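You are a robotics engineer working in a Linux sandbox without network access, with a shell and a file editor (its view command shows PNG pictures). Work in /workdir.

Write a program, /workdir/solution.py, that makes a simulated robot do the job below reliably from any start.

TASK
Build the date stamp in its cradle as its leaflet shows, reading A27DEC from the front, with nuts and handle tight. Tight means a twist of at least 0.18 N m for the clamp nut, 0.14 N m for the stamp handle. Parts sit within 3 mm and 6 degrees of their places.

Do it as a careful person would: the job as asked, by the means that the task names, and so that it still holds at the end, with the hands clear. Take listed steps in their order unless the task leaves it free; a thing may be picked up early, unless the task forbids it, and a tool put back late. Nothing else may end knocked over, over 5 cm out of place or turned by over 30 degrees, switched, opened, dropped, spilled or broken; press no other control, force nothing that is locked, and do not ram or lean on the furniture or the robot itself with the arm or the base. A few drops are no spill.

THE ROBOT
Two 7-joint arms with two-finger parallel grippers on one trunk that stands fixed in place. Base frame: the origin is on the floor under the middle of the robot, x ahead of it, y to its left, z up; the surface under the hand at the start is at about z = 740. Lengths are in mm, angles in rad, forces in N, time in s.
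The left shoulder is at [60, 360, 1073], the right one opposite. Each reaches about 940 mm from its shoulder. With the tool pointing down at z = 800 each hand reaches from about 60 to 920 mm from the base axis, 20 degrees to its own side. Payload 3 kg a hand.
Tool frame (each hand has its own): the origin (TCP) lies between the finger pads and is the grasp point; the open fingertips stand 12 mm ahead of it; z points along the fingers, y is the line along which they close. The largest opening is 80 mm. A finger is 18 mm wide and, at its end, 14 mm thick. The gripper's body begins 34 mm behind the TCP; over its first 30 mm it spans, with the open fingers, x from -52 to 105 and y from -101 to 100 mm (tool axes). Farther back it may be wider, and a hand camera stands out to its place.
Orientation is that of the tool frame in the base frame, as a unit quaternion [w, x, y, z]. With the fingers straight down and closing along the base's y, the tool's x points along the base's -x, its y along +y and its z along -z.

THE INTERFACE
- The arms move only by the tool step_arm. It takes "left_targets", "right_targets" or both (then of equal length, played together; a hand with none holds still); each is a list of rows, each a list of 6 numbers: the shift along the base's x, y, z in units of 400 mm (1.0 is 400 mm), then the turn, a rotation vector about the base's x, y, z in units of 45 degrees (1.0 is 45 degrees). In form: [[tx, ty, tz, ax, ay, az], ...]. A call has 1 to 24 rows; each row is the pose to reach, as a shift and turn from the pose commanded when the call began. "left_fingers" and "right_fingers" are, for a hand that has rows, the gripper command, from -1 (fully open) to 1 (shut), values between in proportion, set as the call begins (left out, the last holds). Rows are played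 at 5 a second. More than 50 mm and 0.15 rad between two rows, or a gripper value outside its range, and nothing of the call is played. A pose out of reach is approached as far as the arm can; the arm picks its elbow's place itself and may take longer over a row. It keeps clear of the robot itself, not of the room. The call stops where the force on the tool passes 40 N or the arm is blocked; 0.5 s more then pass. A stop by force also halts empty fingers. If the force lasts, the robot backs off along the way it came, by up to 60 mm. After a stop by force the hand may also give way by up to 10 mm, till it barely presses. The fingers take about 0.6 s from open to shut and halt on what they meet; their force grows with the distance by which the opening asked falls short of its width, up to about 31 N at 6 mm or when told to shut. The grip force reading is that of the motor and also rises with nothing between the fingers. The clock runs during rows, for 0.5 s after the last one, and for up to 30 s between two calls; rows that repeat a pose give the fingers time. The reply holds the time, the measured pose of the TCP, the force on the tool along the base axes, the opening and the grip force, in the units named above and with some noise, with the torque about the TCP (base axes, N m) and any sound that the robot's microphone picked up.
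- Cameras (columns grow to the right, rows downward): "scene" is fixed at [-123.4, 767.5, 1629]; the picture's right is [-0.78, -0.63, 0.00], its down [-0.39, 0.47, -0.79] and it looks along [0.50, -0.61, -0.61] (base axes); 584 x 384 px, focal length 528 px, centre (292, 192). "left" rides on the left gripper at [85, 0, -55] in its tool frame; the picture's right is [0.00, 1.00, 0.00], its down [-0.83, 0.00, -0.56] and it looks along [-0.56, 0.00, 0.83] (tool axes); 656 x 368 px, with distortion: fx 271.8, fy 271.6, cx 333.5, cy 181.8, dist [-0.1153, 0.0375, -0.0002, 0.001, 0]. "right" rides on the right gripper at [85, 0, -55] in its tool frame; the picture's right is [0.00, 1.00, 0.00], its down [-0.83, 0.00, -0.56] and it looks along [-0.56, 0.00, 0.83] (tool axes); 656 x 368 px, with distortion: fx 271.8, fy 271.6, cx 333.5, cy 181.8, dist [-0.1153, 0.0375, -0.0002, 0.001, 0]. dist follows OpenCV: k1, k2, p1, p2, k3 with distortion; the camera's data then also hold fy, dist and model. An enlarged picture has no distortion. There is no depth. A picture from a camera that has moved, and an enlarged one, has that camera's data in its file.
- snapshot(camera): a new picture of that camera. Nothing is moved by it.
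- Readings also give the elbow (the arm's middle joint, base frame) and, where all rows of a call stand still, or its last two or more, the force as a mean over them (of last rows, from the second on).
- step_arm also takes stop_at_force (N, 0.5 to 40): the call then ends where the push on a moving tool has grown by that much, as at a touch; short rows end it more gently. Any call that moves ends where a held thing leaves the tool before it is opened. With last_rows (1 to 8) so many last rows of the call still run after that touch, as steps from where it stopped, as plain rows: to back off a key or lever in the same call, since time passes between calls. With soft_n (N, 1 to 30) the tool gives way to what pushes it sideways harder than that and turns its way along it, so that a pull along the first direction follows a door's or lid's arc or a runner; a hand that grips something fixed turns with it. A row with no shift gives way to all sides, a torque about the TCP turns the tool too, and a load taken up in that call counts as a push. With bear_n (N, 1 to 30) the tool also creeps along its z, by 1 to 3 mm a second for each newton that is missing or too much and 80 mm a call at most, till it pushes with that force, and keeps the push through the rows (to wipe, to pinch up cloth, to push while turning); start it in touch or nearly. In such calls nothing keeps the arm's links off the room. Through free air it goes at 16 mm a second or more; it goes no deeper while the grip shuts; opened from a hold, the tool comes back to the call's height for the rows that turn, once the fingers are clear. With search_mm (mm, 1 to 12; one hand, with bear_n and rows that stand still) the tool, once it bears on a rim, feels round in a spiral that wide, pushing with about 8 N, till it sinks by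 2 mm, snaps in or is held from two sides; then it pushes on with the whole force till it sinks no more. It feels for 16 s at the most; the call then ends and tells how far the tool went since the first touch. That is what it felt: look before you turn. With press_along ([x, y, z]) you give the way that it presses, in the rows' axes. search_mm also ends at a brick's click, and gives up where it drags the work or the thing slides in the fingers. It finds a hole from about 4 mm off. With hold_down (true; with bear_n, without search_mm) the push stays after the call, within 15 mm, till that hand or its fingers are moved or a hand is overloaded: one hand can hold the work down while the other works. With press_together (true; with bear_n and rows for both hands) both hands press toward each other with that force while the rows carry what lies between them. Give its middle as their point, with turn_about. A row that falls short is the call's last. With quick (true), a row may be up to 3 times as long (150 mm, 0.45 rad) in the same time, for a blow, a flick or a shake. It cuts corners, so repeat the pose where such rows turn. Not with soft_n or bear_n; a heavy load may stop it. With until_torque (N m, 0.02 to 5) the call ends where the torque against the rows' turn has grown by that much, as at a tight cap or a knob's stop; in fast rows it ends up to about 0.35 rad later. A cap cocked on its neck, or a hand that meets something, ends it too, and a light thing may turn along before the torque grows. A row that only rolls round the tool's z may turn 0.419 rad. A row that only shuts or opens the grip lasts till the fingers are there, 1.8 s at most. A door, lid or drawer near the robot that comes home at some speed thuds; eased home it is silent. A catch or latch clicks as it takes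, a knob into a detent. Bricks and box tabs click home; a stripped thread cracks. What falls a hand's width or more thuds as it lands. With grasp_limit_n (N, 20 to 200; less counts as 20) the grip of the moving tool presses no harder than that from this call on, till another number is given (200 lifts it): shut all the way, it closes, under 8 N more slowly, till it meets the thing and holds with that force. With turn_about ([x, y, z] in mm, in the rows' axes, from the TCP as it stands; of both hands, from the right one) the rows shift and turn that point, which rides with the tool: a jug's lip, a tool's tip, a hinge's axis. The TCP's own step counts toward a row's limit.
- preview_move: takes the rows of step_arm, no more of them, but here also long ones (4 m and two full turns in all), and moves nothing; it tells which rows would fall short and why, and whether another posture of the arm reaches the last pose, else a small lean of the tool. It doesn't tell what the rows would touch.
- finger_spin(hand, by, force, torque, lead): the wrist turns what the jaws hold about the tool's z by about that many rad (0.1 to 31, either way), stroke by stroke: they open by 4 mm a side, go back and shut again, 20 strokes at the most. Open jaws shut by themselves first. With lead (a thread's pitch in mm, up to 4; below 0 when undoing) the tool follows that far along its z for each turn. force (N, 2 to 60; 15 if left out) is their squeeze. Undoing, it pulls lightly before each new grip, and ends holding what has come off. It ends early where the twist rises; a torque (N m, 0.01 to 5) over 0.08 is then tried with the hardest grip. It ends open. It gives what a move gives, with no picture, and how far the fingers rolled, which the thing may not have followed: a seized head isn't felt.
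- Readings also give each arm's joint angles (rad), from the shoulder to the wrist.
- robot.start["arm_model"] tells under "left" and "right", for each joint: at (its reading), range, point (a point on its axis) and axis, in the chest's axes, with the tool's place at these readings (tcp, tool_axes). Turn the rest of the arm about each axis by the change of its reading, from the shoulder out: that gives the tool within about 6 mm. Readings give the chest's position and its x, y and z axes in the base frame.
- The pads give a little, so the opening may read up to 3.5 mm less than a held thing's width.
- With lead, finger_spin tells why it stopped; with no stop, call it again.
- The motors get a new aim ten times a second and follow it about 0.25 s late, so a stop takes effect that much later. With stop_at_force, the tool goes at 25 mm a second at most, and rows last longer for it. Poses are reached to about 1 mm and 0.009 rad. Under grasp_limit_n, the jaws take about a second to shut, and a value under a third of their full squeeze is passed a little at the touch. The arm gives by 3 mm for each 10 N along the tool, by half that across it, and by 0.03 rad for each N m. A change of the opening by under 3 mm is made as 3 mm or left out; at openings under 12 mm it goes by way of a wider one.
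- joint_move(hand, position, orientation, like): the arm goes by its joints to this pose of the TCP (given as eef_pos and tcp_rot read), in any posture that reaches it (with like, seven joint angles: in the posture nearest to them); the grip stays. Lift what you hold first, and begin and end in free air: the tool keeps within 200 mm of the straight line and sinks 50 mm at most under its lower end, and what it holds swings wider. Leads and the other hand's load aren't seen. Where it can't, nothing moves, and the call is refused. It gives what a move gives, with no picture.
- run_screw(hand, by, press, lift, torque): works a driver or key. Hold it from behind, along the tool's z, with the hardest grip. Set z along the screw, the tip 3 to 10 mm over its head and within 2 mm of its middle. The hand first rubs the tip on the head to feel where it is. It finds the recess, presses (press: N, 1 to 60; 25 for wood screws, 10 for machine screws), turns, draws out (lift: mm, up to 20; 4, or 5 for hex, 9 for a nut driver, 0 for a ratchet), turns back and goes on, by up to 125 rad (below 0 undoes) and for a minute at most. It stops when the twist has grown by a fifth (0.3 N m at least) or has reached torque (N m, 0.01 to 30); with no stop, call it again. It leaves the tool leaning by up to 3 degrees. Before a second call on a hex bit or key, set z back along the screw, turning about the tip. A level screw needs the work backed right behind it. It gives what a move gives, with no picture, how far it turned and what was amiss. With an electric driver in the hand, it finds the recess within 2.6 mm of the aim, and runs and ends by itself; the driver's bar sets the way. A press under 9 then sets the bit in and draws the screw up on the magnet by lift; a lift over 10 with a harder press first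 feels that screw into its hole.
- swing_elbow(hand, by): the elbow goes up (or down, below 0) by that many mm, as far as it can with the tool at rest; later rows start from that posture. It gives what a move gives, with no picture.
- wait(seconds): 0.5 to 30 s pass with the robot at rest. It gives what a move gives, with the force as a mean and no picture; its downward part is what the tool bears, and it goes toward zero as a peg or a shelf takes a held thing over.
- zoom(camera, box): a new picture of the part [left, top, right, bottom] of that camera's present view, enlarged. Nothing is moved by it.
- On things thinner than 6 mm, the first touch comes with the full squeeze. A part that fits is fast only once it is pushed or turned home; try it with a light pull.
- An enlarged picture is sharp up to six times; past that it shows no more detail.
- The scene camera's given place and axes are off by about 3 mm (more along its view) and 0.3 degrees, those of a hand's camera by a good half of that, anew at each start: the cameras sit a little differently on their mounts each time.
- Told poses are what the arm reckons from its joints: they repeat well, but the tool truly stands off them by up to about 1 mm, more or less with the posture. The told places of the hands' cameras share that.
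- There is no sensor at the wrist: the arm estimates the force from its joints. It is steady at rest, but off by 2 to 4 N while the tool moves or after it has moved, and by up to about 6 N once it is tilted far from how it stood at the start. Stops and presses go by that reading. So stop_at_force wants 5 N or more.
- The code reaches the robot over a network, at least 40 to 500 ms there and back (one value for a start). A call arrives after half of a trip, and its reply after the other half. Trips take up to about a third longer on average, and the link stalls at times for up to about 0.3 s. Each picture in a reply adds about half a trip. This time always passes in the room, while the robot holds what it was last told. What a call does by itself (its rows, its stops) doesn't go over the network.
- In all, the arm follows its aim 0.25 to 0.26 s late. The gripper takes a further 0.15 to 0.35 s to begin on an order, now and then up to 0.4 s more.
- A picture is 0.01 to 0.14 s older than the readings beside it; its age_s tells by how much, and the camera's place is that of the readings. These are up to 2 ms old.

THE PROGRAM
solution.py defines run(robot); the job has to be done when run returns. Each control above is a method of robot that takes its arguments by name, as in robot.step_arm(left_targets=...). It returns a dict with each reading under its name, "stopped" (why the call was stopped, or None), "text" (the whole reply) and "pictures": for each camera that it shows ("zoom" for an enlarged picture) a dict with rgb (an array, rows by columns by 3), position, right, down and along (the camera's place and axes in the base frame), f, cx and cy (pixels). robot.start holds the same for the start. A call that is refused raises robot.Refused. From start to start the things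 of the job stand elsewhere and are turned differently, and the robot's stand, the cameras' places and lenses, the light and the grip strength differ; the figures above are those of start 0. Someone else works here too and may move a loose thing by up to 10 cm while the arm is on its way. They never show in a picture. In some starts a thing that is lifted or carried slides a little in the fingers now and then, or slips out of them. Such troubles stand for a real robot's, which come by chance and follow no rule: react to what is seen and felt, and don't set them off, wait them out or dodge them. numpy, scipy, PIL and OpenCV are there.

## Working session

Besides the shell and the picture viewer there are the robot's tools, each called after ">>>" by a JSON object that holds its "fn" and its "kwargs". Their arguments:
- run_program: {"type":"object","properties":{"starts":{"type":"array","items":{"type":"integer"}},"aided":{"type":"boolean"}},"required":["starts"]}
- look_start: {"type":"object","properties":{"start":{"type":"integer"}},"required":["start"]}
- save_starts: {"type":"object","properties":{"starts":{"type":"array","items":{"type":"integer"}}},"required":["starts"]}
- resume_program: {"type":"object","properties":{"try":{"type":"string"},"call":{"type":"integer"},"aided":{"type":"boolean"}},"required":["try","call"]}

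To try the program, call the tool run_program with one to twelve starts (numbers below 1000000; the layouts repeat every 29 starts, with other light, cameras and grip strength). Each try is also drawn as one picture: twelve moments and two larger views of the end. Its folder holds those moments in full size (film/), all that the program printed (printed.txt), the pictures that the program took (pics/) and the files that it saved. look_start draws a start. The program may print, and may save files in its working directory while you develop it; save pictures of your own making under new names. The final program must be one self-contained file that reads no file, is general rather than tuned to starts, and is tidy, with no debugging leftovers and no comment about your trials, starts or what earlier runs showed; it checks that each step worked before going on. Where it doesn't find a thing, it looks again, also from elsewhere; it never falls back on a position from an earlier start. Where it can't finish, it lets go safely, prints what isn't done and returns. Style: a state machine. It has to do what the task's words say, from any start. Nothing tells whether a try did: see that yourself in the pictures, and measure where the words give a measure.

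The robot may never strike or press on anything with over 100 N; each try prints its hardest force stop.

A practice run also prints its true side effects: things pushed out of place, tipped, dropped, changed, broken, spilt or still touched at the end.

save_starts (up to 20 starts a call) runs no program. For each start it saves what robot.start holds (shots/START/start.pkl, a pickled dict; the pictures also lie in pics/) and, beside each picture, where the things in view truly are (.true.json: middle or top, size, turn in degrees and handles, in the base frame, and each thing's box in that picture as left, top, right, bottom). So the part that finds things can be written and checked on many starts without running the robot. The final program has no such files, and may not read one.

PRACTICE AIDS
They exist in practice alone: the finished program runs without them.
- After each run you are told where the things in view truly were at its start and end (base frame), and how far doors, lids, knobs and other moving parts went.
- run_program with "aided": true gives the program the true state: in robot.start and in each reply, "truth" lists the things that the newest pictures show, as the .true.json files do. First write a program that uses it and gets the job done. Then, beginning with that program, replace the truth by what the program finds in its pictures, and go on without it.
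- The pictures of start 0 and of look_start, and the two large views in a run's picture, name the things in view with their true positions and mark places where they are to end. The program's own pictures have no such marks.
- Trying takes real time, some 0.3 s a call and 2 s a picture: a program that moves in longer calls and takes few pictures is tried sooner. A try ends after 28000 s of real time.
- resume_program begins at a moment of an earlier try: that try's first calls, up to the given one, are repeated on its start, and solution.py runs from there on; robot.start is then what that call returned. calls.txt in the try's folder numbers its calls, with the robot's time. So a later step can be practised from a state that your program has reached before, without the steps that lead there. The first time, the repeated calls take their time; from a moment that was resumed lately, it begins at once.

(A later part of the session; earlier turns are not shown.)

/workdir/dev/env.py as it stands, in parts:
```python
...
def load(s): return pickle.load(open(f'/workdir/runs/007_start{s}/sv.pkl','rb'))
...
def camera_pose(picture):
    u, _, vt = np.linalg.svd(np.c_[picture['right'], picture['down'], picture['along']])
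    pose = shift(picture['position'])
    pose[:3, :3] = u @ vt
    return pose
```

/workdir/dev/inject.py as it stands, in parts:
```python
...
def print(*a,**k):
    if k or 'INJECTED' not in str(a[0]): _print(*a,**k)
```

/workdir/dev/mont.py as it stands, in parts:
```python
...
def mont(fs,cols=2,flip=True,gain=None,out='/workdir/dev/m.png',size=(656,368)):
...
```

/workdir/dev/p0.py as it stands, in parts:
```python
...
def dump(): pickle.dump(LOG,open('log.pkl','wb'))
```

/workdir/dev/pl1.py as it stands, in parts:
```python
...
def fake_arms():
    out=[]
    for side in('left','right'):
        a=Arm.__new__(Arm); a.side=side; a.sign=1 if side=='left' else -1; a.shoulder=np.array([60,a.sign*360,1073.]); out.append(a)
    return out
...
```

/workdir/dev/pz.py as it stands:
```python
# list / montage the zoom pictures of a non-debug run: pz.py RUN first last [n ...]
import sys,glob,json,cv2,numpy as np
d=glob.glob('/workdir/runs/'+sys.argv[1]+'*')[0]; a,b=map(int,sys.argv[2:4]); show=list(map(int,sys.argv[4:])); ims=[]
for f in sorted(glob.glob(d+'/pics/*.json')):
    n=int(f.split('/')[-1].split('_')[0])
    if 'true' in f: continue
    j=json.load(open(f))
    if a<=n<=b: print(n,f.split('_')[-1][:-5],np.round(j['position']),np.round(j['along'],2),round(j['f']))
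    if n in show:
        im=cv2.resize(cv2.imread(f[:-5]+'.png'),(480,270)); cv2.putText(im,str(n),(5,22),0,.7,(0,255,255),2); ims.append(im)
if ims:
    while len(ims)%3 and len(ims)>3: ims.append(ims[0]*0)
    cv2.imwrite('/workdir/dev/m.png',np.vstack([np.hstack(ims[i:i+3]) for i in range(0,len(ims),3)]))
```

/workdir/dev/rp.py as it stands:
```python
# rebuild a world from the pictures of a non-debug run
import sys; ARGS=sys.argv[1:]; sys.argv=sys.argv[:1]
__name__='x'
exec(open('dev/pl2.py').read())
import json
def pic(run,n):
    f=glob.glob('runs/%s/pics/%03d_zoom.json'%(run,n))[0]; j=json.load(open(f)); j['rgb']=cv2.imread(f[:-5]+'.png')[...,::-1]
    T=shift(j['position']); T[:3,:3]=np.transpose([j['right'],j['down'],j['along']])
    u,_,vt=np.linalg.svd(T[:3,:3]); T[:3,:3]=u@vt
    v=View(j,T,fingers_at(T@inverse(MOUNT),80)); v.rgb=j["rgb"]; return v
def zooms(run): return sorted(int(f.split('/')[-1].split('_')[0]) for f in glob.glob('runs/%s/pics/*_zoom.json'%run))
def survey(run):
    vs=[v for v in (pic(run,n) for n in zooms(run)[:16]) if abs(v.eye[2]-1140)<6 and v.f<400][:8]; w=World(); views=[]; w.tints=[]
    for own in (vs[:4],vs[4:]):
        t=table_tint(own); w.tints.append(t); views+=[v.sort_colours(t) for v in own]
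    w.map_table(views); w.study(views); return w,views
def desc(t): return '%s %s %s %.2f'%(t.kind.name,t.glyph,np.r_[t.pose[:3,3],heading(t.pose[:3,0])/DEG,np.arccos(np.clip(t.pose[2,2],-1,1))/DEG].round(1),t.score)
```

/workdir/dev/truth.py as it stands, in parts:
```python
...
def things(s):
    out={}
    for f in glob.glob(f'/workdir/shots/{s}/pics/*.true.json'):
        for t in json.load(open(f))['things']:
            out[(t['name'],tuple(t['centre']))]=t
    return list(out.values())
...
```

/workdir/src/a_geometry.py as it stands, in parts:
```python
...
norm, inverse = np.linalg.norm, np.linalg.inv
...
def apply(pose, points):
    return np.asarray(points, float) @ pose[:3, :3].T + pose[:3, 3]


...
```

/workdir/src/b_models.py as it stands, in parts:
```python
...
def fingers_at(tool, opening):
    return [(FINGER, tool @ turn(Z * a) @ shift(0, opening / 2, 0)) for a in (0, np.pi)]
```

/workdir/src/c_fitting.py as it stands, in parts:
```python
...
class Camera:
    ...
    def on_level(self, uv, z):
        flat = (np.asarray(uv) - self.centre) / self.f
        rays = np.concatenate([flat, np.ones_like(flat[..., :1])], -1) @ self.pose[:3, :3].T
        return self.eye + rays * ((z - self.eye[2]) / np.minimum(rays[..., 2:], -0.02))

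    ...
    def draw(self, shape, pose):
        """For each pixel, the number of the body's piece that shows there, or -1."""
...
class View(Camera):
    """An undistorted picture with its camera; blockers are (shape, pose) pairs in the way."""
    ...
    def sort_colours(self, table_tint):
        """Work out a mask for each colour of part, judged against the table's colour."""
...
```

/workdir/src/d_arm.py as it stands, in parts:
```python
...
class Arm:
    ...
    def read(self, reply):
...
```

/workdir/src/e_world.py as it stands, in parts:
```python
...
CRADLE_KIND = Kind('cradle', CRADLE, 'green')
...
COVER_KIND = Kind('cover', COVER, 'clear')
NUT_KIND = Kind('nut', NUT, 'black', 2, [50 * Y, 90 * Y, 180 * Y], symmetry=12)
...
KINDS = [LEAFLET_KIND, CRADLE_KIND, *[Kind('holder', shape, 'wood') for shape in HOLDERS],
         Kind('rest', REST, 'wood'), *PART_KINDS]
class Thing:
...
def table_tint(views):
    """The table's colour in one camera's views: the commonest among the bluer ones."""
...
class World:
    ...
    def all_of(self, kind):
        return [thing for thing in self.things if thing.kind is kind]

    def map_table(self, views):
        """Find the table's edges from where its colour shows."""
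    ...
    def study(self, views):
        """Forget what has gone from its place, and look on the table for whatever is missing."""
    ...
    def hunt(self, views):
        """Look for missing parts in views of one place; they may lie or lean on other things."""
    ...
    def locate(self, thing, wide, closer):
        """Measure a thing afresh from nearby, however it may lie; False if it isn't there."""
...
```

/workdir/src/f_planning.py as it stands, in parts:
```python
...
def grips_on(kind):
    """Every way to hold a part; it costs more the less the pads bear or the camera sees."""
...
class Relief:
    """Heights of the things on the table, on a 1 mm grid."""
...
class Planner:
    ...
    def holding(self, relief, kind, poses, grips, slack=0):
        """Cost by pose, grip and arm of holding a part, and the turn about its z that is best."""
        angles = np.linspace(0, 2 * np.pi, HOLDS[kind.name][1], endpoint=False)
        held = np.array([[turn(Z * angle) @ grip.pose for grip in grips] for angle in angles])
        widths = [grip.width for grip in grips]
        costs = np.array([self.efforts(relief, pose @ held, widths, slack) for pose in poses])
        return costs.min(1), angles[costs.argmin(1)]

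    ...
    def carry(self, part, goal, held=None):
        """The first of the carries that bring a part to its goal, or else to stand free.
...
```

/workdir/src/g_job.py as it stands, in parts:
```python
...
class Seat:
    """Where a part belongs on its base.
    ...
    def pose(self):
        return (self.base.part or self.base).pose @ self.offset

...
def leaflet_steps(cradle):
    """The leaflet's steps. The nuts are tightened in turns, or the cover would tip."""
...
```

>>> {"fn": "run_program", "kwargs": {"starts": [134,140,141,142,143,144,145,146]}}

```text
start 134: the program ran to its end; ended at 1752 s after 813 calls; force stops 0; side effects: none; picture: runs/043_start134/film.png
truly, at the start (base frame, mm): type frame middle [513.0, -241.0, 762.0], turned -9.0 degrees; letter a type middle [697.0, 192.0, 756.0], turned 76.0 degrees; figure two type middle [699.0, 141.0, 756.0], turned -159.0 degrees; figure seven type middle [444.0, 54.0, 748.0], turned -112.0 degrees; letter d type middle [596.0, 313.0, 756.0], turned -161.0 degrees; letter e type middle [411.0, 146.0, 756.0], turned 50.0 degrees; letter c type middle [455.0, 284.0, 756.0], turned 137.0 degrees; clear cover middle [500.0, -81.0, 748.0], turned -138.0 degrees; clamp nut middle [759.0, -189.0, 749.0], turned -51.0 degrees; clamp nut middle [721.0, -305.0, 749.0], turned -82.0 degrees; stamp handle middle [800.0, -383.0, 755.0], turned 136.0 degrees; cover rest middle [600.0, -345.0, 746.0], turned -90.0 degrees; letter b type middle [640.0, 230.0, 762.0], turned -90.0 degrees; letter holder middle [640.0, 190.0, 749.0], turned -90.0 degrees; figure three type middle [506.0, 129.0, 762.0], turned -89.0 degrees; figure four type middle [506.0, 89.0, 762.0], turned -89.0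 degrees
truly, at the end (base frame, mm): type frame middle [635.0, -76.0, 782.0], turned 90.0 degrees; letter a type middle [635.0, -27.0, 772.0], turned -90.0 degrees; figure two type middle [635.0, -46.0, 772.0], turned -90.0 degrees; figure seven type middle [635.0, -66.0, 772.0], turned -89.0 degrees; letter d type middle [635.0, -85.0, 772.0], turned -90.0 degrees; letter e type middle [635.0, -104.0, 772.0], turned -90.0 degrees; letter c type middle [635.0, -124.0, 772.0], turned -90.0 degrees; clear cover middle [636.0, -76.0, 796.0], turned -90.0 degrees; clamp nut middle [635.0, -149.0, 805.0], turned -26.0 degrees; clamp nut middle [635.0, -3.0, 805.0], turned 102.0 degrees; stamp handle middle [636.0, -76.0, 832.0], turned -81.0 degrees; cover rest middle [600.0, -345.0, 746.0], turned -90.0 degrees; figure three type middle [506.0, 129.0, 762.0], turned -89.0 degrees; letter b type middle [640.0, 230.0, 762.0], turned -90.0 degrees
truly, parts that move: spray bottle trigger turns from 0 (shut) to 20 (open) degrees: -0 at the start, -0 to -0 on the way, -0 at the end
fit the right clamp nut: the nut is not as it was last seen
The stamp is built.

start 140: the program ran to its end; ended at 1655 s after 762 calls; force stops 0; side effects: none; picture: runs/043_start140/film.png
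truly, at the start (base frame, mm): type frame middle [559.0, -111.0, 762.0], turned -55.0 degrees; letter a type middle [585.0, 38.0, 756.0], turned 45.0 degrees; figure two type middle [786.0, 99.0, 756.0], turned -165.0 degrees; figure seven type middle [801.0, -58.0, 756.0], turned 51.0 degrees; letter d type middle [833.0, 345.0, 756.0], turned -56.0 degrees; letter e type middle [482.0, 86.0, 756.0], turned -179.0 degrees; letter c type middle [743.0, -70.0, 756.0], turned -48.0 degrees; clear cover middle [574.0, -302.0, 758.0], turned -18.0 degrees; clamp nut middle [812.0, -225.0, 749.0], turned 39.0 degrees; clamp nut middle [770.0, -368.0, 749.0], turned 61.0 degrees; stamp handle middle [700.0, -504.0, 755.0], turned -166.0 degrees; figure three type middle [570.0, 210.0, 762.0], turned -90.0 degrees; figure four type middle [570.0, 170.0, 762.0], turned -90.0 degrees; cover rest middle [618.0, -362.0, 746.0], turned -90.0 degrees; figure holder middle [570.0, 190.0, 749.0], turned -90.0 degrees; letter b type middle [690.0, 230.0, 762.0], turned -90.0 degrees
truly, at the end (base frame, mm): type frame middle [685.0, -75.0, 782.0], turned -90.0 degrees; letter a type middle [685.0, -27.0, 772.0], turned -90.0 degrees; figure two type middle [685.0, -46.0, 772.0], turned -90.0 degrees; figure seven type middle [685.0, -66.0, 772.0], turned -90.0 degrees; letter d type middle [685.0, -85.0, 772.0], turned -90.0 degrees; letter e type middle [685.0, -105.0, 772.0], turned -90.0 degrees; letter c type middle [685.0, -124.0, 772.0], turned -90.0 degrees; clear cover middle [686.0, -76.0, 796.0], turned 90.0 degrees; clamp nut middle [685.0, -148.0, 805.0], turned 147.0 degrees; clamp nut middle [685.0, -2.0, 805.0], turned 103.0 degrees; stamp handle middle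 [686.0, -76.0, 832.0], turned -97.0 degrees; spray bottle trigger middle [250.0, 623.0, 975.0], turned to -0.0 degrees (shut 0.0, open 20.0); spray bottle middle [250.0, 660.0, 885.0], turned 90.0 degrees; figure three type middle [570.0, 210.0, 762.0], turned -90.0 degrees; cover rest middle [618.0, -362.0, 746.0], turned -90.0 degrees; figure four type middle [570.0, 170.0, 762.0], turned -90.0 degrees
truly, parts that move: spray bottle trigger turns from 0 (shut) to 20 (open) degrees: -0 at the start, -0 to -0 on the way, -0 at the end
The stamp is built.

start 141: the program ran to its end; ended at 1843 s after 852 calls; force stops 0; side effects: none; picture: runs/043_start141/film.png
truly, at the start (base frame, mm): type frame middle [583.0, -117.0, 762.0], turned -63.0 degrees; letter a type middle [681.0, 203.0, 756.0], turned 152.0 degrees; figure two type middle [685.0, 453.0, 756.0], turned -105.0 degrees; figure seven type middle [558.0, 381.0, 756.0], turned 159.0 degrees; letter d type middle [540.0, 123.0, 756.0], turned -134.0 degrees; letter e type middle [610.0, 3.0, 756.0], turned -12.0 degrees; letter c type middle [833.0, 358.0, 756.0], turned 19.0 degrees; clear cover middle [714.0, -157.0, 760.0], turned -91.0 degrees; clamp nut middle [817.0, -28.0, 749.0], turned -32.0 degrees; clamp nut middle [835.0, -273.0, 749.0], turned -70.0 degrees; stamp handle middle [813.0, -182.0, 755.0], turned 4.0 degrees; figure four type middle [620.0, 270.0, 762.0], turned -90.0 degrees; figure three type middle [620.0, 310.0, 762.0], turned -90.0 degrees; cover rest middle [682.0, -285.0, 746.0], turned -104.0 degrees; figure holder middle [620.0, 290.0, 749.0], turned -90.0 degrees; letter b type middle [740.0, 330.0, 762.0], turned -90.0 degrees
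truly, at the end (base frame, mm): type frame middle [735.0, 25.0, 782.0], turned -90.0 degrees; letter a type middle [735.0, 73.0, 772.0], turned -90.0 degrees; figure two type middle [735.0, 54.0, 772.0], turned -90.0 degrees; figure seven type middle [735.0, 34.0, 772.0], turned -90.0 degrees; letter d type middle [735.0, 15.0, 772.0], turned -90.0 degrees; letter e type middle [735.0, -5.0, 772.0], turned -90.0 degrees; letter c type middle [735.0, -24.0, 772.0], turned -90.0 degrees; clear cover middle [735.0, 25.0, 796.0], turned -90.0 degrees; clamp nut middle [735.0, -48.0, 805.0], turned 29.0 degrees; clamp nut middle [735.0, 98.0, 805.0], turned -88.0 degrees; stamp handle middle [735.0, 25.0, 832.0], turned 103.0 degrees; figure three type middle [620.0, 310.0, 762.0], turned -90.0 degrees; figure four type middle [620.0, 270.0, 762.0], turned -90.0 degrees; figure holder middle [620.0, 290.0, 749.0], turned -90.0 degrees
The stamp is built.

start 142: the program ran to its end; ended at 1486 s after 771 calls; force stops 0; side effects: none; picture: runs/043_start142/film.png
truly, at the start (base frame, mm): type frame middle [553.0, -139.0, 762.0], turned -118.0 degrees; letter a type middle [751.0, 190.0, 756.0], turned -111.0 degrees; figure two type middle [577.0, 108.0, 756.0], turned 23.0 degrees; figure seven type middle [789.0, -71.0, 756.0], turned 29.0 degrees; letter d type middle [488.0, 13.0, 756.0], turned 64.0 degrees; letter e type middle [766.0, 96.0, 756.0], turned 57.0 degrees; letter c type middle [631.0, 154.0, 756.0], turned 48.0 degrees; clear cover middle [685.0, -263.0, 754.0], turned 79.0 degrees; clamp nut middle [776.0, -207.0, 749.0], turned 178.0 degrees; clamp nut middle [782.0, -312.0, 749.0], turned -85.0 degrees;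 stamp handle middle [851.0, -346.0, 755.0], turned 53.0 degrees; figure four type middle [570.0, 220.0, 762.0], turned -90.0 degrees; figure three type middle [570.0, 260.0, 762.0], turned -90.0 degrees; figure holder middle [570.0, 240.0, 749.0], turned -90.0 degrees; cover rest middle [629.0, -312.0, 746.0], turned -104.0 degrees; letter b type middle [690.0, 280.0, 762.0], turned -90.0 degrees
truly, at the end (base frame, mm): type frame middle [685.0, -25.0, 782.0], turned -90.0 degrees; letter a type middle [685.0, 24.0, 772.0], turned -90.0 degrees; figure two type middle [685.0, 4.0, 772.0], turned -90.0 degrees; figure seven type middle [685.0, -15.0, 772.0], turned -90.0 degrees; letter d type middle [685.0, -35.0, 772.0], turned -90.0 degrees; letter e type middle [685.0, -54.0, 772.0], turned -90.0 degrees; letter c type middle [685.0, -74.0, 772.0], turned -90.0 degrees; clear cover middle [686.0, -26.0, 796.0], turned 90.0 degrees; clamp nut middle [685.0, -98.0, 805.0], turned 142.0 degrees; clamp nut middle [685.0, 48.0, 805.0], turned -25.0 degrees; stamp handle middle [686.0, -26.0, 832.0], turned -67.0 degrees; figure three type middle [570.0, 260.0, 762.0], turned -90.0 degrees; figure four type middle [570.0, 220.0, 762.0], turned -90.0 degrees; figure holder middle [570.0, 240.0, 749.0], turned -90.0 degrees; cover rest middle [629.0, -312.0, 746.0], turned -104.0 degrees
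fit the right clamp nut: the nut is not as it was last seen
fit the stamp handle: stopped in row 5 (left hand): the held thing left the tool; the commanded pose is now the measured one
The stamp is built.

start 143: the program ran to its end; ended at 1649 s after 857 calls; force stops 0; side effects: none; picture: runs/043_start143/film.png
truly, at the start (base frame, mm): type frame middle [592.0, -234.0, 762.0], turned 126.0 degrees; letter a type middle [633.0, 60.0, 756.0], turned -159.0 degrees; figure two type middle [557.0, 105.0, 756.0], turned 170.0 degrees; figure seven type middle [623.0, 396.0, 756.0], turned -18.0 degrees; letter d type middle [802.0, -89.0, 756.0], turned 55.0 degrees; letter e type middle [684.0, 121.0, 756.0], turned 100.0 degrees; letter c type middle [797.0, 172.0, 756.0], turned -143.0 degrees; clear cover middle [632.0, -57.0, 755.0], turned 130.0 degrees; clamp nut middle [731.0, -228.0, 749.0], turned -91.0 degrees; clamp nut middle [804.0, -325.0, 749.0], turned 54.0 degrees; stamp handle middle [804.0, -460.0, 755.0], turned 160.0 degrees; figure four type middle [620.0, 170.0, 762.0], turned -90.0 degrees; figure three type middle [620.0, 210.0, 762.0], turned -90.0 degrees; letter b type middle [740.0, 230.0, 762.0], turned -90.0 degrees; figure holder middle [620.0, 190.0, 749.0], turned -90.0 degrees; letter holder middle [740.0, 190.0, 749.0], turned -90.0 degrees
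truly, at the end (base frame, mm): type frame middle [735.0, -75.0, 782.0], turned 90.0 degrees; letter a type middle [735.0, -26.0, 772.0], turned -90.0 degrees; figure two type middle [735.0, -46.0, 772.0], turned -90.0 degrees; figure seven type middle [735.0, -65.0, 772.0], turned -90.0 degrees; letter d type middle [735.0, -85.0, 772.0], turned -90.0 degrees; letter e type middle [735.0, -104.0, 772.0], turned -90.0 degrees; letter c type middle [735.0, -123.0, 772.0], turned -90.0 degrees; clear cover middle [735.0, -75.0, 796.0], turned 90.0 degrees; clamp nut middle [735.0, -148.0, 805.0], turned -119.0 degrees; clamp nut middle [735.0, -2.0, 805.0], turned 161.0 degrees; stamp handle middle [735.0, -75.0, 832.0], turned -152.0 degrees; spray bottle middle [300.0, 660.0, 885.0], turned 90.0 degrees; figure three type middle [620.0, 210.0, 762.0], turned -90.0 degrees
The stamp is built.

start 144: the program ran to its end; ended at 1740 s after 846 calls; force stops 0; side effects: none; picture: runs/043_start144/film.png
truly, at the start (base frame, mm): type frame middle [505.0, -422.0, 762.0], turned 91.0 degrees; letter a type middle [510.0, 382.0, 756.0], turned -41.0 degrees; figure two type middle [428.0, 280.0, 756.0], turned 138.0 degrees; figure seven type middle [661.0, -182.0, 756.0], turned 20.0 degrees; letter d type middle [709.0, -120.0, 756.0], turned -121.0 degrees; letter e type middle [520.0, -71.0, 756.0], turned -91.0 degrees; letter c type middle [461.0, -41.0, 756.0], turned 176.0 degrees; clear cover middle [721.0, -348.0, 748.0], turned 176.0 degrees; clamp nut middle [741.0, -184.0, 749.0], turned -99.0 degrees; clamp nut middle [762.0, -285.0, 749.0], turned 109.0 degrees; stamp handle middle [686.0, -489.0, 755.0], turned -78.0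 degrees; cover rest middle [600.0, -295.0, 746.0], turned -90.0 degrees; figure four type middle [520.0, 220.0, 762.0], turned -90.0 degrees; figure three type middle [520.0, 260.0, 762.0], turned -90.0 degrees; figure holder middle [520.0, 240.0, 749.0], turned -90.0 degrees; letter holder middle [640.0, 240.0, 749.0], turned -90.0 degrees
truly, at the end (base frame, mm): type frame middle [635.0, -25.0, 782.0], turned 90.0 degrees; letter a type middle [635.0, 24.0, 772.0], turned -90.0 degrees; figure two type middle [635.0, 4.0, 772.0], turned -90.0 degrees; figure seven type middle [635.0, -15.0, 772.0], turned -90.0 degrees; letter d type middle [635.0, -35.0, 772.0], turned -90.0 degrees; letter e type middle [635.0, -54.0, 772.0], turned -90.0 degrees; letter c type middle [635.0, -74.0, 772.0], turned -90.0 degrees; clear cover middle [636.0, -25.0, 796.0], turned -90.0 degrees; clamp nut middle [635.0, -98.0, 805.0], turned -51.0 degrees; clamp nut middle [635.0, 48.0, 805.0], turned -100.0 degrees; stamp handle middle [636.0, -25.0, 832.0], turned -90.0 degrees; figure three type middle [520.0, 260.0, 762.0], turned -90.0 degrees; figure four type middle [520.0, 220.0, 762.0], turned -90.0 degrees; figure holder middle [520.0, 240.0, 749.0], turned -90.0 degrees; cover rest middle [600.0, -295.0, 746.0], turned -90.0 degrees; letter b type middle [640.0, 280.0, 762.0], turned -90.0 degrees
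fit the type 2: stopped (right hand): the held thing left the tool; the commanded pose is now the measured one
The stamp is built.

start 145: the program ran to its end; ended at 1519 s after 703 calls; force stops 0; side effects: none; picture: runs/043_start145/film.png
truly, at the start (base frame, mm): type frame middle [476.0, -179.0, 762.0], turned 81.0 degrees; letter a type middle [723.0, 314.0, 756.0], turned -130.0 degrees; figure two type middle [520.0, 26.0, 756.0], turned -26.0 degrees; figure seven type middle [448.0, -22.0, 756.0], turned 172.0 degrees; letter d type middle [726.0, 161.0, 756.0], turned -143.0 degrees; letter e type middle [455.0, 88.0, 756.0], turned 67.0 degrees; letter c type middle [542.0, -143.0, 756.0], turned 112.0 degrees; clear cover middle [557.0, -459.0, 759.0], turned 113.0 degrees; clamp nut middle [724.0, -193.0, 749.0], turned 29.0 degrees; clamp nut middle [628.0, -234.0, 749.0], turned -110.0 degrees; stamp handle middle [790.0, -415.0, 755.0], turned 85.0 degrees; cover rest middle [540.0, -388.0, 746.0], turned -58.0 degrees; figure four type middle [520.0, 170.0, 762.0], turned -90.0 degrees; figure three type middle [520.0, 210.0, 762.0], turned -90.0 degrees; figure holder middle [520.0, 190.0, 749.0], turned -90.0 degrees; letter b type middle [640.0, 230.0, 762.0], turned -90.0 degrees
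truly, at the end (base frame, mm): type frame middle [635.0, -75.0, 782.0], turned 90.0 degrees; letter a type middle [635.0, -26.0, 772.0], turned -89.0 degrees; figure two type middle [635.0, -46.0, 772.0], turned -90.0 degrees; figure seven type middle [635.0, -65.0, 772.0], turned -90.0 degrees; letter d type middle [635.0, -85.0, 772.0], turned -90.0 degrees; letter e type middle [635.0, -104.0, 772.0], turned -90.0 degrees; letter c type middle [635.0, -124.0, 772.0], turned -90.0 degrees; clear cover middle [636.0, -76.0, 796.0], turned 90.0 degrees; clamp nut middle [635.0, -2.0, 805.0], turned 0.0 degrees; clamp nut middle [635.0, -148.0, 805.0], turned -171.0 degrees; stamp handle middle [636.0, -76.0, 832.0], turned -8.0 degrees; cover rest middle [540.0, -388.0, 746.0], turned -58.0 degrees; figure three type middle [520.0, 210.0, 762.0], turned -90.0 degrees; figure four type middle [520.0, 170.0, 762.0], turned -90.0 degrees; figure holder middle [520.0, 190.0, 749.0], turned -90.0 degrees; letter b type middle [640.0, 230.0, 762.0], turned -90.0 degrees
fit the stamp handle: its stud is not seen
The stamp is built.

start 146: the program ran to its end; ended at 2178 s after 980 calls; force stops 0; side effects: none; picture: runs/043_start146/film.png
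truly, at the start (base frame, mm): type frame middle [583.0, -244.0, 762.0], turned -130.0 degrees; letter a type middle [658.0, 429.0, 756.0], turned -33.0 degrees; figure two type middle [538.0, 186.0, 756.0], turned -124.0 degrees; figure seven type middle [625.0, 1.0, 756.0], turned 83.0 degrees; letter d type middle [652.0, 353.0, 756.0], turned 137.0 degrees; letter e type middle [852.0, 220.0, 756.0], turned 152.0 degrees; letter c type middle [586.0, 351.0, 756.0], turned -54.0 degrees; clear cover middle [752.0, -46.0, 760.0], turned 12.0 degrees; clamp nut middle [818.0, -144.0, 749.0], turned 37.0 degrees; clamp nut middle [787.0, -227.0, 749.0], turned -159.0 degrees; stamp handle middle [785.0, -337.0, 776.0], turned -106.0 degrees; figure four type middle [620.0, 220.0, 762.0], turned -90.0 degrees; figure three type middle [620.0, 260.0, 762.0], turned -90.0 degrees; figure holder middle [620.0, 240.0, 749.0], turned -90.0 degrees; cover rest middle [700.0, -295.0, 746.0], turned -90.0 degrees; letter b type middle [740.0, 280.0, 762.0], turned -90.0 degrees
truly, at the end (base frame, mm): type frame middle [735.0, -25.0, 782.0], turned -90.0 degrees; letter a type middle [734.0, 24.0, 772.0], turned -90.0 degrees; figure two type middle [735.0, 4.0, 772.0], turned -90.0 degrees; figure seven type middle [735.0, -15.0, 772.0], turned -90.0 degrees; letter d type middle [735.0, -35.0, 772.0], turned -90.0 degrees; letter e type middle [735.0, -55.0, 772.0], turned -90.0 degrees; letter c type middle [735.0, -74.0, 772.0], turned -90.0 degrees; clear cover middle [734.0, -25.0, 796.0], turned 90.0 degrees; clamp nut middle [735.0, 48.0, 805.0], turned 131.0 degrees; clamp nut middle [735.0, -98.0, 805.0], turned -30.0 degrees; stamp handle middle [734.0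, -25.0, 832.0], turned -33.0 degrees; figure three type middle [620.0, 260.0, 762.0], turned -90.0 degrees; spray bottle middle [300.0, 710.0, 885.0], turned 90.0 degrees; figure four type middle [620.0, 220.0, 762.0], turned -90.0 degrees; figure holder middle [620.0, 240.0, 749.0], turned -90.0 degrees
fit the type frame: stopped in row 5 (right hand): the held thing left the tool; the commanded pose is now the measured one
fit the right clamp nut: the nut is not as it was last seen
The stamp is built.
```

```bash
cd /workdir; for s in 134 142 146; do echo == $s; grep -n "not as it was" -B12 -A12 runs/043_start$s/trace.txt | grep -v ELBOW | cut -c1-170; done; echo == 145; grep -n "stud is not" -B8 -A14 runs/043_start145/trace.txt | grep -v ELBOW | cut -c1-170; for s in 134 140 141 142 143 144 145 146; do echo == $s; grep -E " (new|gone) " runs/043_start$s/trace.txt | grep -v "v12 " | cut -c1-100; done
```

```text
== 134
240-    v93 ? [ 0.24  0.17  0.11  0.    0.   -0.15] 0.75
241-    feel [-0.11 -0.47 -0.55 -0.11 -0.09  0.14]
242-    feel [ 0.59  0.43  5.55 -0.11 -0.09  0.14]
243-634 VERIFY fit clear cover left 0.5
244-    v94 ? [-0.22 -0.14 -0.31 -0.    0.    0.03] 0.78
245-    v95 ? [1.41 0.41 0.   0.   0.   0.  ] 0.54
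246-    seat clear cover True [1.41 0.41 0.  ]
247-634 INSPECT fit right clamp nut left 0.5
248-    v97 locate True nut None [ 758.5 -188.6  740.5   22.1    0. ] 0.79
249-    plan ('right', 26, 'lean', np.float64(0.0), '[ 0.  0. 16.]', 'tilts', [0, 0], '[ 635.1 -148.5  796.1    0.     0. ]', True) 0s
250-650 PICK fit right clamp nut right 0.5
251-    v98 nut [ 0.05 -0.04  0.05  0.    0.   -0.01] 0.04
252:  !! the nut is not as it was last seen open 35.8 [ 758.6 -188.6  811.2  172.4  179.7]
253-654 RECOVER fit right clamp nut right 1.5
254-657 INSPECT fit right clamp nut right 2.0
255-    v99 gone nut None [ 758.5 -188.6  740.5   -7.9    0. ]
256-    v99 new nut None [ 750.  -120.2  740.    16.3    0. ] 0.74
257-672 INSPECT fit right clamp nut right 2.5
258-    v104 locate True nut None [ 750.  -121.   740.7   19.5    0. ] 0.8
259-    plan ('right', 26, 'lean', np.float64(0.0), '[ 0.  0. 18.]', 'tilts', [0, 0], '[ 635.1 -148.5  796.1  150.     0. ]', True) 0s
260-685 PICK fit right clamp nut right 2.5
261-    v105 nut [-0.09 -0.08 -0.02  0.    0.    0.64] 0.83
262-    feel [ 0.08  0.17 -0.06 -0.29 -0.14 -0.05]
263-    feel [-0.22 -0.03  0.74  0.18 -0.19 -0.05]
264-    shut 25.2 30.9
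== 142
208-    v87 ? [ 0.49  0.17  0.55  0.    0.   -0.01] 0.72
209-    feel [-0.65 -0.   -0.04  0.11  0.1  -0.4 ]
210-    feel [ 0.35 -0.    6.76 -0.12 -0.02  0.18]
211-493 VERIFY fit clear cover right 0.5
212-    v88 ? [-0.21 -0.09 -0.28  0.    0.    0.03] 0.65
213-    v89 ? [0.75 1.12 0.   0.   0.   0.  ] 0.6
214-    seat clear cover True [0.75 1.12 0.  ]
215-493 INSPECT fit right clamp nut right 0.5
216-    v91 locate True nut None [ 776.1 -206.9  740.6   13.8    0. ] 0.81
217-    plan ('right', 26, 'lean', np.float64(0.0), '[ 0.  0. 16.]', 'tilts', [0, 0], '[685.6 -97.8 796.1   0.1   0. ]', True) 0s
218-499 PICK fit right clamp nut right 0.5
219-    v92 nut [-0.  0.  0.  0.  0.  0.] 0.03
220:  !! the nut is not as it was last seen open 35.9 [ 776.2 -206.6  811.4 -166.3  179.6]
221-502 RECOVER fit right clamp nut right 1.5
222-504 INSPECT fit right clamp nut right 2.0
223-    v93 gone nut None [ 776.1 -206.9  740.6   13.8    0. ]
224-    v93 new nut None [ 711.5 -179.6  740.    13.8    0. ] 0.71
225-515 INSPECT fit right clamp nut right 2.5
226-    v98 locate True nut None [ 711.5 -180.1  740.7   14.1    0. ] 0.82
227-    plan ('right', 26, 'lean', np.float64(0.0), '[ 0.  0. 16.]', 'tilts', [0, 0], '[685.6 -97.8 796.1  60.1   0. ]', True) 0s
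228-526 PICK fit right clamp nut right 2.5
229-    v99 nut [-0.04  0.07  0.33  0.    0.   -0.57] 0.87
230-    feel [ 0.49 -0.02 -0.02 -0.03 -0.41  0.24]
231-    feel [-0.31  0.18 -0.52 -0.02  0.16 -0.25]
232-    shut 25.5 24.9
== 146
273-    v118 ? [-0.23  0.15 -0.18 -0.   -0.   -0.01] 0.81
274-    feel [ 0.35  0.11 -0.02 -0.26  0.06  0.35]
275-    feel [ 0.55  0.81  5.08  0.31 -0.18  0.03]
276-983 VERIFY fit clear cover right 0.5
277-    v119 ? [-0.12 -0.09  0.07 -0.   -0.    0.08] 0.82
278-    v120 ? [ 1.56 -0.11  0.    0.    0.    0.  ] 0.52
279-    seat clear cover True [ 1.56 -0.11  0.  ]
280-983 INSPECT fit right clamp nut right 0.5
281-    v122 locate True nut None [ 786.8 -227.7  740.3    9.3    0. ] 0.76
282-    plan ('right', 26, 'lean', np.float64(0.0), '[ 0.  0. 16.]', 'tilts', [0, 0], '[735.3 -98.9 797.1 119.9   0.1]', True) 0s
283-992 PICK fit right clamp nut right 0.5
284-    v123 nut [ 0.01 -0.01  0.    0.    0.    0.  ] 0.01
285:  !! the nut is not as it was last seen open 36.1 [ 786.8 -228.1  810.6  129.4  179.6]
286-997 RECOVER fit right clamp nut right 1.5
287-999 INSPECT fit right clamp nut right 2.0
288-    v124 gone nut None [ 786.8 -227.7  740.3  -50.7    0. ]
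289-    v124 new nut None [ 767.1 -302.1  740.     2.5    0. ] 0.81
290-1017 INSPECT fit right clamp nut right 2.5
291-    v129 locate True nut None [ 767.2 -302.4  740.1    5.6    0. ] 0.8
292-    plan ('right', 26, 'lean', np.float64(40.0), '[ 6.43  0.   19.66]', 'tilts', [40, 40], '[ 612. -300.  740.   90.    0.]', False) 1s
293-1030 PICK fit right clamp nut right 2.5
294-    v130 nut [0.3  0.24 0.37 0.   0.   0.09] 0.8
295-    feel [ 0.44  0.11 -0.15  0.42  0.26  0.18]
296-    feel [-0.66  0.21 -0.45 -0.08  0.01 -0.43]
297-    shut 24.8 44.6
== 145
389-    plan ('right', 33.5, 'lean', np.float64(0.4), '[ 0.57 -0.18 58.52]', 'tilts', [0, 0], '[636.2 -73.8 797.1 -30.1   0. ]', True) 0s
390-    way [839. 839. 839. 840. 882. 894.]
391-      DEV [-1.49 -0.18 -3.65] 34 [-0.28 -0.03  0.33 -0.01 -0.27 -0.01  0.13]
392-    v136 held handle [-0.    0.   -0.12  0.    0.    0.  ] 0.51
393-1256 INSERT fit stamp handle right 2.0
394-    v137 ? [-0.06  0.02  0.07 -0.    0.    0.21] 0.68
395-    v138 ? [-0.94 -1.27  0.    0.    0.    0.  ] 0.3
396-    seat clear cover False [1.51 0.63 0.  ]
397:  !! its stud is not seen open 32.6 [ 636.5  -73.4  894.2 -108.2  179.8]
398-1256 RECOVER fit stamp handle right 3.0
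399-1256 CARRY fit stamp handle right 3.0
400-    plan ('right', 33.5, 'lean', np.float64(0.4), '[ 0.57 -0.18 58.4 ]', 'tilts', [0, 0], '[636.1 -73.8 797.2  90.1   0. ]', True) 0s
401-    way [894. 894.]
402-    v139 held handle [ 0.    0.    0.01  0.   -0.    0.  ] 0.49
403-1261 INSERT fit stamp handle right 3.0
404-    v140 ? [ 0.48 -0.04  0.32 -0.    0.    0.04] 0.7
405-    v141 ? [-1.49 -0.64  0.    0.    0.    0.  ] 0.41
406-    seat clear cover True [ 0.02 -0.01  0.  ]
407-    feel [ 0.1  -0.06 -0.61 -0.07  0.12  0.03]
408-    feel [ 0.6   0.14  4.59 -0.23  0.14 -0.13]
409-1275 VERIFY fit stamp handle right 3.0
410-    v142 ? [-0.45  0.24 -0.32 -0.   -0.    0.1 ] 0.59
411-    v143 handle [ 0.12 -0.34 -0.31  0.09 -0.12  0.66] 0.57
== 134
    v99 gone nut None [ 758.5 -188.6  740.5   -7.9    0. ]
    v99 new nut None [ 750.  -120.2  740.    16.3    0. ] 0.74
== 140
== 141
== 142
    v93 gone nut None [ 776.1 -206.9  740.6   13.8    0. ]
    v93 new nut None [ 711.5 -179.6  740.    13.8    0. ] 0.71
    v147 new handle None [ 562.8 -117.6  740.3    6.8    0.2] 0.74
== 143
== 144
    v43 new type None [540.8  76.8 749.3 163.6  89.3] 0.7
== 145
    v129 new handle None [ 624.3 -275.9  740.7   -0.3    0.5] 0.63
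== 146
    v32 new frame None [ 584.  -244.4  741.1   49.9    1.1] 0.68
    v124 gone nut None [ 786.8 -227.7  740.3  -50.7    0. ]
    v124 new nut None [ 767.1 -302.1  740.     2.5    0. ] 0.81
```

```bash
cd /workdir && cat > dev/t3.py <<'E'
exec(open('dev/rp.py').read())
run='042_start134'
*T,table=pickle.load(open('dev/w134.pkl','rb')); w=World(); w.table=table
for k,p,g in T: t=Thing(KINDS[k],p); t.glyph=g; w.things.append(t)
P=Planner(w,fake_arms()); cr=Seat('cradle',CRADLE_KIND); cr.part=w.all_of(CRADLE_KIND)[0]
seats=[s.seat for s in leaflet_steps(cr) if s.verb=='fit']
for s in seats[:8]:
    t=next(t for t in w.all_of(s.kind) if t.glyph in (s.glyph,None) and not t.fixed); t.pose=s.pose; t.fixed=True
tint=table_tint([pic(run,n) for n in (28,30,33,35)])
nut=w.all_of(NUT_KIND)[1]
for ns in ((470,),(476,483),(496,503),(512,517)):
    for n in ns:
        wide=pic(run,n).sort_colours(tint); b=list(w.things); w.study([wide])
        for t in b:
            if t not in w.things: print(n,'gone',desc(t))
        for t in w.things:
            if t not in b: print(n,'new',desc(t))
    nut=min(w.all_of(NUT_KIND),key=lambda t:norm(t.centre-(759,-189,749)))
    print(ns,w.locate(nut,wide,[pic(run,n+1) for n in ns]),desc(nut), P.holding(Relief(w,nut),NUT_KIND,[nut.pose],grips_on(NUT_KIND))[0].min())
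    t0=time.time(); c=P.carry(nut,seats[8].pose); print('   ',c and (c.arm.side,c.final),time.time()-t0)
E
python3 dev/t3.py; python3 dev/pz.py 042_start134 36 380 | grep " 315$" | cut -c1-70
```

```text
(470,) True nut None [ 758.9 -186.1  740.7   21.7    0. ] 0.82 0.0
    ('right', np.True_) 0.27676844596862793
(476, 483) True nut None [ 757.4 -186.9  742.5   21.7    0. ] 0.60 0.0001945542738072503
    ('right', np.True_) 0.25559329986572266
(496, 503) False nut None [ 757.4 -186.9  742.5   21.7    0. ] 0.60 0.0001945542738072503
    ('right', np.True_) 0.24688124656677246
(512, 517) True nut None [ 756.3 -198.1  739.6    4.2    2.1] 0.35 0.01469490815963544
    ('right', np.True_) 0.2559363842010498
45 zoom [526. -75. 960.] [ 0.57  0.01 -0.82] 315
50 zoom [ 425. -189.  954.] [ 0.49 -0.28 -0.83] 315
90 zoom [618. 192. 911.] [ 0.57  0.   -0.82] 315
125 zoom [621. 140. 910.] [ 0.56 -0.   -0.83] 315
158 zoom [366.  54. 902.] [ 0.56  0.01 -0.83] 315
193 zoom [661. -12. 899.] [ 0.64  0.14 -0.76] 315
201 zoom [770.  96. 900.] [-0.14 -0.63 -0.76] 315
228 zoom [517. 312. 910.] [ 0.57  0.01 -0.82] 315
270 zoom [331. 146. 910.] [ 0.56  0.   -0.83] 315
311 zoom [416. 216. 910.] [ 0.33  0.43 -0.84] 315
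341 zoom [677. 241. 910.] [ 0.56 -0.   -0.83] 315
347 zoom [796. 309. 911.] [-0.28 -0.49 -0.83] 315
```

```bash
cd /workdir && cat > dev/t4.py <<'E'
exec(open('dev/rp.py').read())
run='042_start134'; d=160+0.6*NUT_KIND.radius; ns=zooms(run)
for n,m in zip(ns,ns[1:]):
    v=pic(run,n)
    if 465<n<660 and abs(v.f-315)<1:
        c=pic(run,m); s=apply(v.pose,(0,-0.12*d,d))
        print(n,s.round(1),'closeup centre on z=749',c.on_level(c.size/2,749).round(0),round(c.f))
E
python3 dev/t4.py; head -12 runs/043_start134/trace.txt | cut -c1-120; grep "v12 new" runs/043_start134/trace.txt
```

```text
470 [ 759.1 -187.9  748.9] closeup centre on z=749 [ 758. -189.  749.] 694
476 [ 757.9 -188.4  749.5] closeup centre on z=749 [ 758. -183.  749.] 828
483 [ 757.8 -188.7  749.7] closeup centre on z=749 [ 756. -193.  749.] 728
496 [ 726.4 -222.6  748.9] closeup centre on z=749 [ 725. -219.  749.] 689
503 [ 725.3 -220.4  749.6] closeup centre on z=749 [ 724. -212.  749.] 833
512 [ 753.2 -195.2  751.8] closeup centre on z=749 [ 752. -198.  749.] 917
517 [ 755.9 -194.1  752.4] closeup centre on z=749 [ 757. -192.  749.] 703
524 [ 754.5 -195.   752. ] closeup centre on z=749 [ 756. -196.  749.] 766
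537 [ 736.5 -236.7  752. ] closeup centre on z=749 [ 734. -229.  749.] 727
542 [ 735.4 -237.4  752.4] closeup centre on z=749 [ 734. -235.  749.] 726
549 [ 754.8 -193.8  750.4] closeup centre on z=749 [ 752. -191.  749.] 812
556 [ 754.5 -195.   751.6] closeup centre on z=749 [ 755. -196.  749.] 763
568 [ 756.1 -196.3  751.1] closeup centre on z=749 [ 760. -196.  749.] 676
590 [ 738.7 -236.9  751.5] closeup centre on z=749 [ 740. -238.  749.] 770
597 [ 737.  -236.1  752.5] closeup centre on z=749 [ 738. -223.  749.] 964
604 [ 754.5 -192.3  750.5] closeup centre on z=749 [ 753. -189.  749.] 785
612 [ 756.  -194.3  752. ] closeup centre on z=749 [ 758. -193.  749.] 686
622 [ 755.2 -196.2  751.1] closeup centre on z=749 [ 751. -194.  749.] 727
636 [ 736.8 -235.3  751.4] closeup centre on z=749 [ 735. -238.  749.] 858
642 [ 737.9 -238.3  751.3] closeup centre on z=749 [ 735. -231.  749.] 690
649 [ 754.8 -194.5  747.8] closeup centre on z=749 [ 757. -199.  749.] 760
658 [ 755.4 -193.3  752.1] closeup centre on z=749 [ 750. -192.  749.] 833
0 PREPARE fit type frame left 0
    v2 ? [-1.03  3.07  1.91  0.01  0.03  0.04] 0.84
    v4 ? [ 2.46  0.6   0.35  0.16  0.01 -0.08] 0.82
11 SURVEY fit type frame right 0
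    v12 new leaflet None [817.1 -55.7 740.  -94.6   0. ] 0.85
    v12 new cradle None [635.1 -75.3 740.   89.9   0. ] 0.69
    v12 new holder None [640.1 190.3 740.   90.    0. ] 0.88
    v12 new holder None [507.1 108.3 740.   90.8   0. ] 0.87
    v12 new rest None [ 599.6 -344.5  740.    90.2    0. ] 0.8
    v12 new frame None [ 513.2 -240.9  740.   170.7    0. ] 0.71
    v12 new handle None [ 773.7 -357.9  751.5  -44.1   83.7] 0.76
    v12 new type A [697.6 191.6 740.   76.9   0. ] 0.76
    v12 new leaflet None [817.1 -55.7 740.  -94.6   0. ] 0.85
    v12 new cradle None [635.1 -75.3 740.   89.9   0. ] 0.69
    v12 new holder None [640.1 190.3 740.   90.    0. ] 0.88
    v12 new holder None [507.1 108.3 740.   90.8   0. ] 0.87
    v12 new rest None [ 599.6 -344.5  740.    90.2    0. ] 0.8
    v12 new frame None [ 513.2 -240.9  740.   170.7    0. ] 0.71
    v12 new handle None [ 773.7 -357.9  751.5  -44.1   83.7] 0.76
    v12 new type A [697.6 191.6 740.   76.9   0. ] 0.76
    v12 new type B [644.2 227.3 740.  -89.3   0. ] 0.62
    v12 new type 3 [507.2 128.5 740.  -89.4   0. ] 0.92
    v12 new type 4 [507.6  87.7 740.  -89.8   0. ] 0.91
    v12 new type 2 [ 699.9  139.5  740.  -158.7    0. ] 0.89
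    v12 new type None [443.5  53.5 740.   39.1   0. ] 0.68
    v12 new type D [ 596.8  312.2  740.  -165.9    0. ] 0.76
    v12 new type C [456.2 282.7 740.  141.1   0. ] 0.77
    v12 new type E [411.8 145.8 740.   51.    0. ] 0.74
    v12 new nut None [ 723.2 -306.   740.    -0.     0. ] 0.79
    v12 new nut None [ 758.8 -188.5  740.    14.9    0. ] 0.81
    v12 new cover None [500.8 -79.7 744.9  43.1   8.9] 0.65
```

```bash
cd /workdir && cat runs/042_start134/pics/404_zoom.json; echo; cat runs/042_start134/pics/015_zoom.json; echo; cat runs/042_start134/pics/028_zoom.json; echo; cat > dev/t5.py <<'E'
exec(open('dev/rp.py').read())
run='042_start134'
E=[pickle.load(open('runs/043_start134/v%03d.pkl'%n,'rb')) for n in (5,9,96)]
print((E[2]['tool']@E[2]['mount'])[:3,3])
corr={e['side']:inverse(camera_pose(e['c']))@e['tool']@e['mount'] for e in E}; key={e['side']:e['c']['f'] for e in E}; mnt={e['side']:e['mount'] for e in E}; print(key)
_p=pic
def pic(run,n,side=None):
    v=_p(run,n); side=side or min(key,key=lambda s:abs(key[s]-v.f)); j=json.load(open('runs/%s/pics/%03d_zoom.json'%(run,n))); j['rgb']=v.rgb
    T=v.pose@corr[side]; u=View(j,T,fingers_at(T@inverse(mnt[side]),80)); u.rgb=v.rgb; u.side=side; return u
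E
python3 dev/t5.py
```

```text
{"position": [566.2, -193.2, 1000.3], "right": [-0.4769, -0.8418, -0.2528], "down": [-0.8128, 0.3128, 0.4915], "along": [-0.3346, 0.4399, -0.8334], "f": 315.1, "cx": 336.1, "cy": 233.2, "age_s": 0.099}
{"position": [490.4, 360.1, 1139.5], "right": [-0.0028, 1.0, 0.0026], "down": [0.9741, 0.0021, 0.226], "along": [0.226, 0.0031, -0.9741], "f": 315.1, "cx": 336.1, "cy": 233.2, "age_s": 0.11}
{"position": [489.9, -359.6, 1139.5], "right": [0.0065, 1.0, 0.0082], "down": [0.9733, -0.0082, 0.2293], "along": [0.2293, 0.0065, -0.9733], "f": 315.1, "cx": 336.1, "cy": 233.2, "age_s": 0.103}
[ 677.72 -188.56  900.69]
{'left': 315.1, 'right': 315.1}
```

```bash
cd /workdir && cat >> dev/t5.py <<'E'
w=World(); views=[]; tint={}
for side,ns in (('left',(15,18,20,23)),('right',(28,30,33,35))):
    own=[pic(run,n,side) for n in ns]; tint[side]=table_tint(own); views+=[v.sort_colours(tint[side]) for v in own]
w.map_table(views); w.study(views); print(w.table)
for t in w.things: print(desc(t))
pickle.dump([(KINDS.index(t.kind),t.pose,t.glyph) for t in w.things]+[w.table],open('dev/w134.pkl','wb'))
E
python3 dev/t5.py
```

```text
[ 677.72 -188.56  900.69]
{'left': 315.1, 'right': 315.1}
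[[ 396 -640]
 [1048  492]]
leaflet None [817.4 -55.7 740.  -94.7   0. ] 0.84
cradle None [634.6 -75.6 740.   89.8   0. ] 0.69
holder None [640.9 190.4 740.   90.    0. ] 0.88
holder None [506.9 108.9 740.   90.8   0. ] 0.86
rest None [ 599.4 -344.8  740.    89.9    0. ] 0.81
frame None [ 512.8 -241.2  740.   170.7    0. ] 0.71
handle None [ 773.7 -358.4  751.5  -44.3   83.7] 0.73
type A [698.3 192.4 740.   77.1   0. ] 0.78
type B [643.8 228.  740.  -88.9   0. ] 0.64
type 3 [506.9 129.  740.  -89.4   0. ] 0.92
type 4 [507.8  88.4 740.  -89.6   0. ] 0.90
type 2 [ 700.3  140.6  740.  -158.5    0. ] 0.88
type None [ 457.3   65.5  748.  -137.8   90. ] 0.75
type C [456.1 284.  740.  141.2   0. ] 0.78
type D [ 597.   313.3  740.  -165.4    0. ] 0.73
type E [412.1 146.5 740.   51.8   0. ] 0.75
nut None [ 722.1 -304.2  740.    -0.2    0. ] 0.79
nut None [ 759.7 -188.4  740.    15.4    0. ] 0.81
cover None [500.7 -78.8 744.6  43.    8.8] 0.65
```

```bash
cd /workdir && head -9 dev/t5.py > dev/t6.py && cat >> dev/t6.py <<'E'
*T,table=pickle.load(open('dev/w134.pkl','rb')); w=World(); w.table=table
for k,p,g in T: t=Thing(KINDS[k],p); t.glyph=g; w.things.append(t)
P=Planner(w,fake_arms()); cr=Seat('cradle',CRADLE_KIND); cr.part=w.all_of(CRADLE_KIND)[0]
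seats=[s.seat for s in leaflet_steps(cr) if s.verb=='fit']
for s in seats[:7]:
    t=next(t for t in w.all_of(s.kind) if t.glyph in (s.glyph,None) and not t.fixed); t.pose=s.pose; t.fixed=True
tint={s:table_tint([pic(run,n,s) for n in ns]) for s,ns in (('left',(15,18,20,23)),('right',(28,30,33,35)))}
def rep(n,b):
    for t in b:
        if t not in w.things: print(n,'gone',desc(t))
    for t in w.things:
        if t not in b: print(n,'new',desc(t))
def Wd(n,s='left'): return pic(run,n,s).sort_colours(tint[s])
for n in (382,388): b=list(w.things); w.study([Wd(n)]); rep(n,b)
w.things.remove(w.all_of(COVER_KIND)[0])
b=list(w.things); w.hunt([Wd(n) for n in (404,410,417)]); rep('hunt',b)
for n in (426,431): b=list(w.things); w.study([Wd(n)]); rep(n,b)
mont([draw(Wd(n),[(t.shape,t.pose) for t in w.things if t.kind.name in('nut','handle','cover','rest')],1) for n in (404,410,417,426)],2)
E
python3 dev/t6.py
```

```text
[ 677.72 -188.56  900.69]
{'left': 315.1, 'right': 315.1}
hunt new cover None [500.5 -82.  742.4  43.7   1.3] 0.54
```

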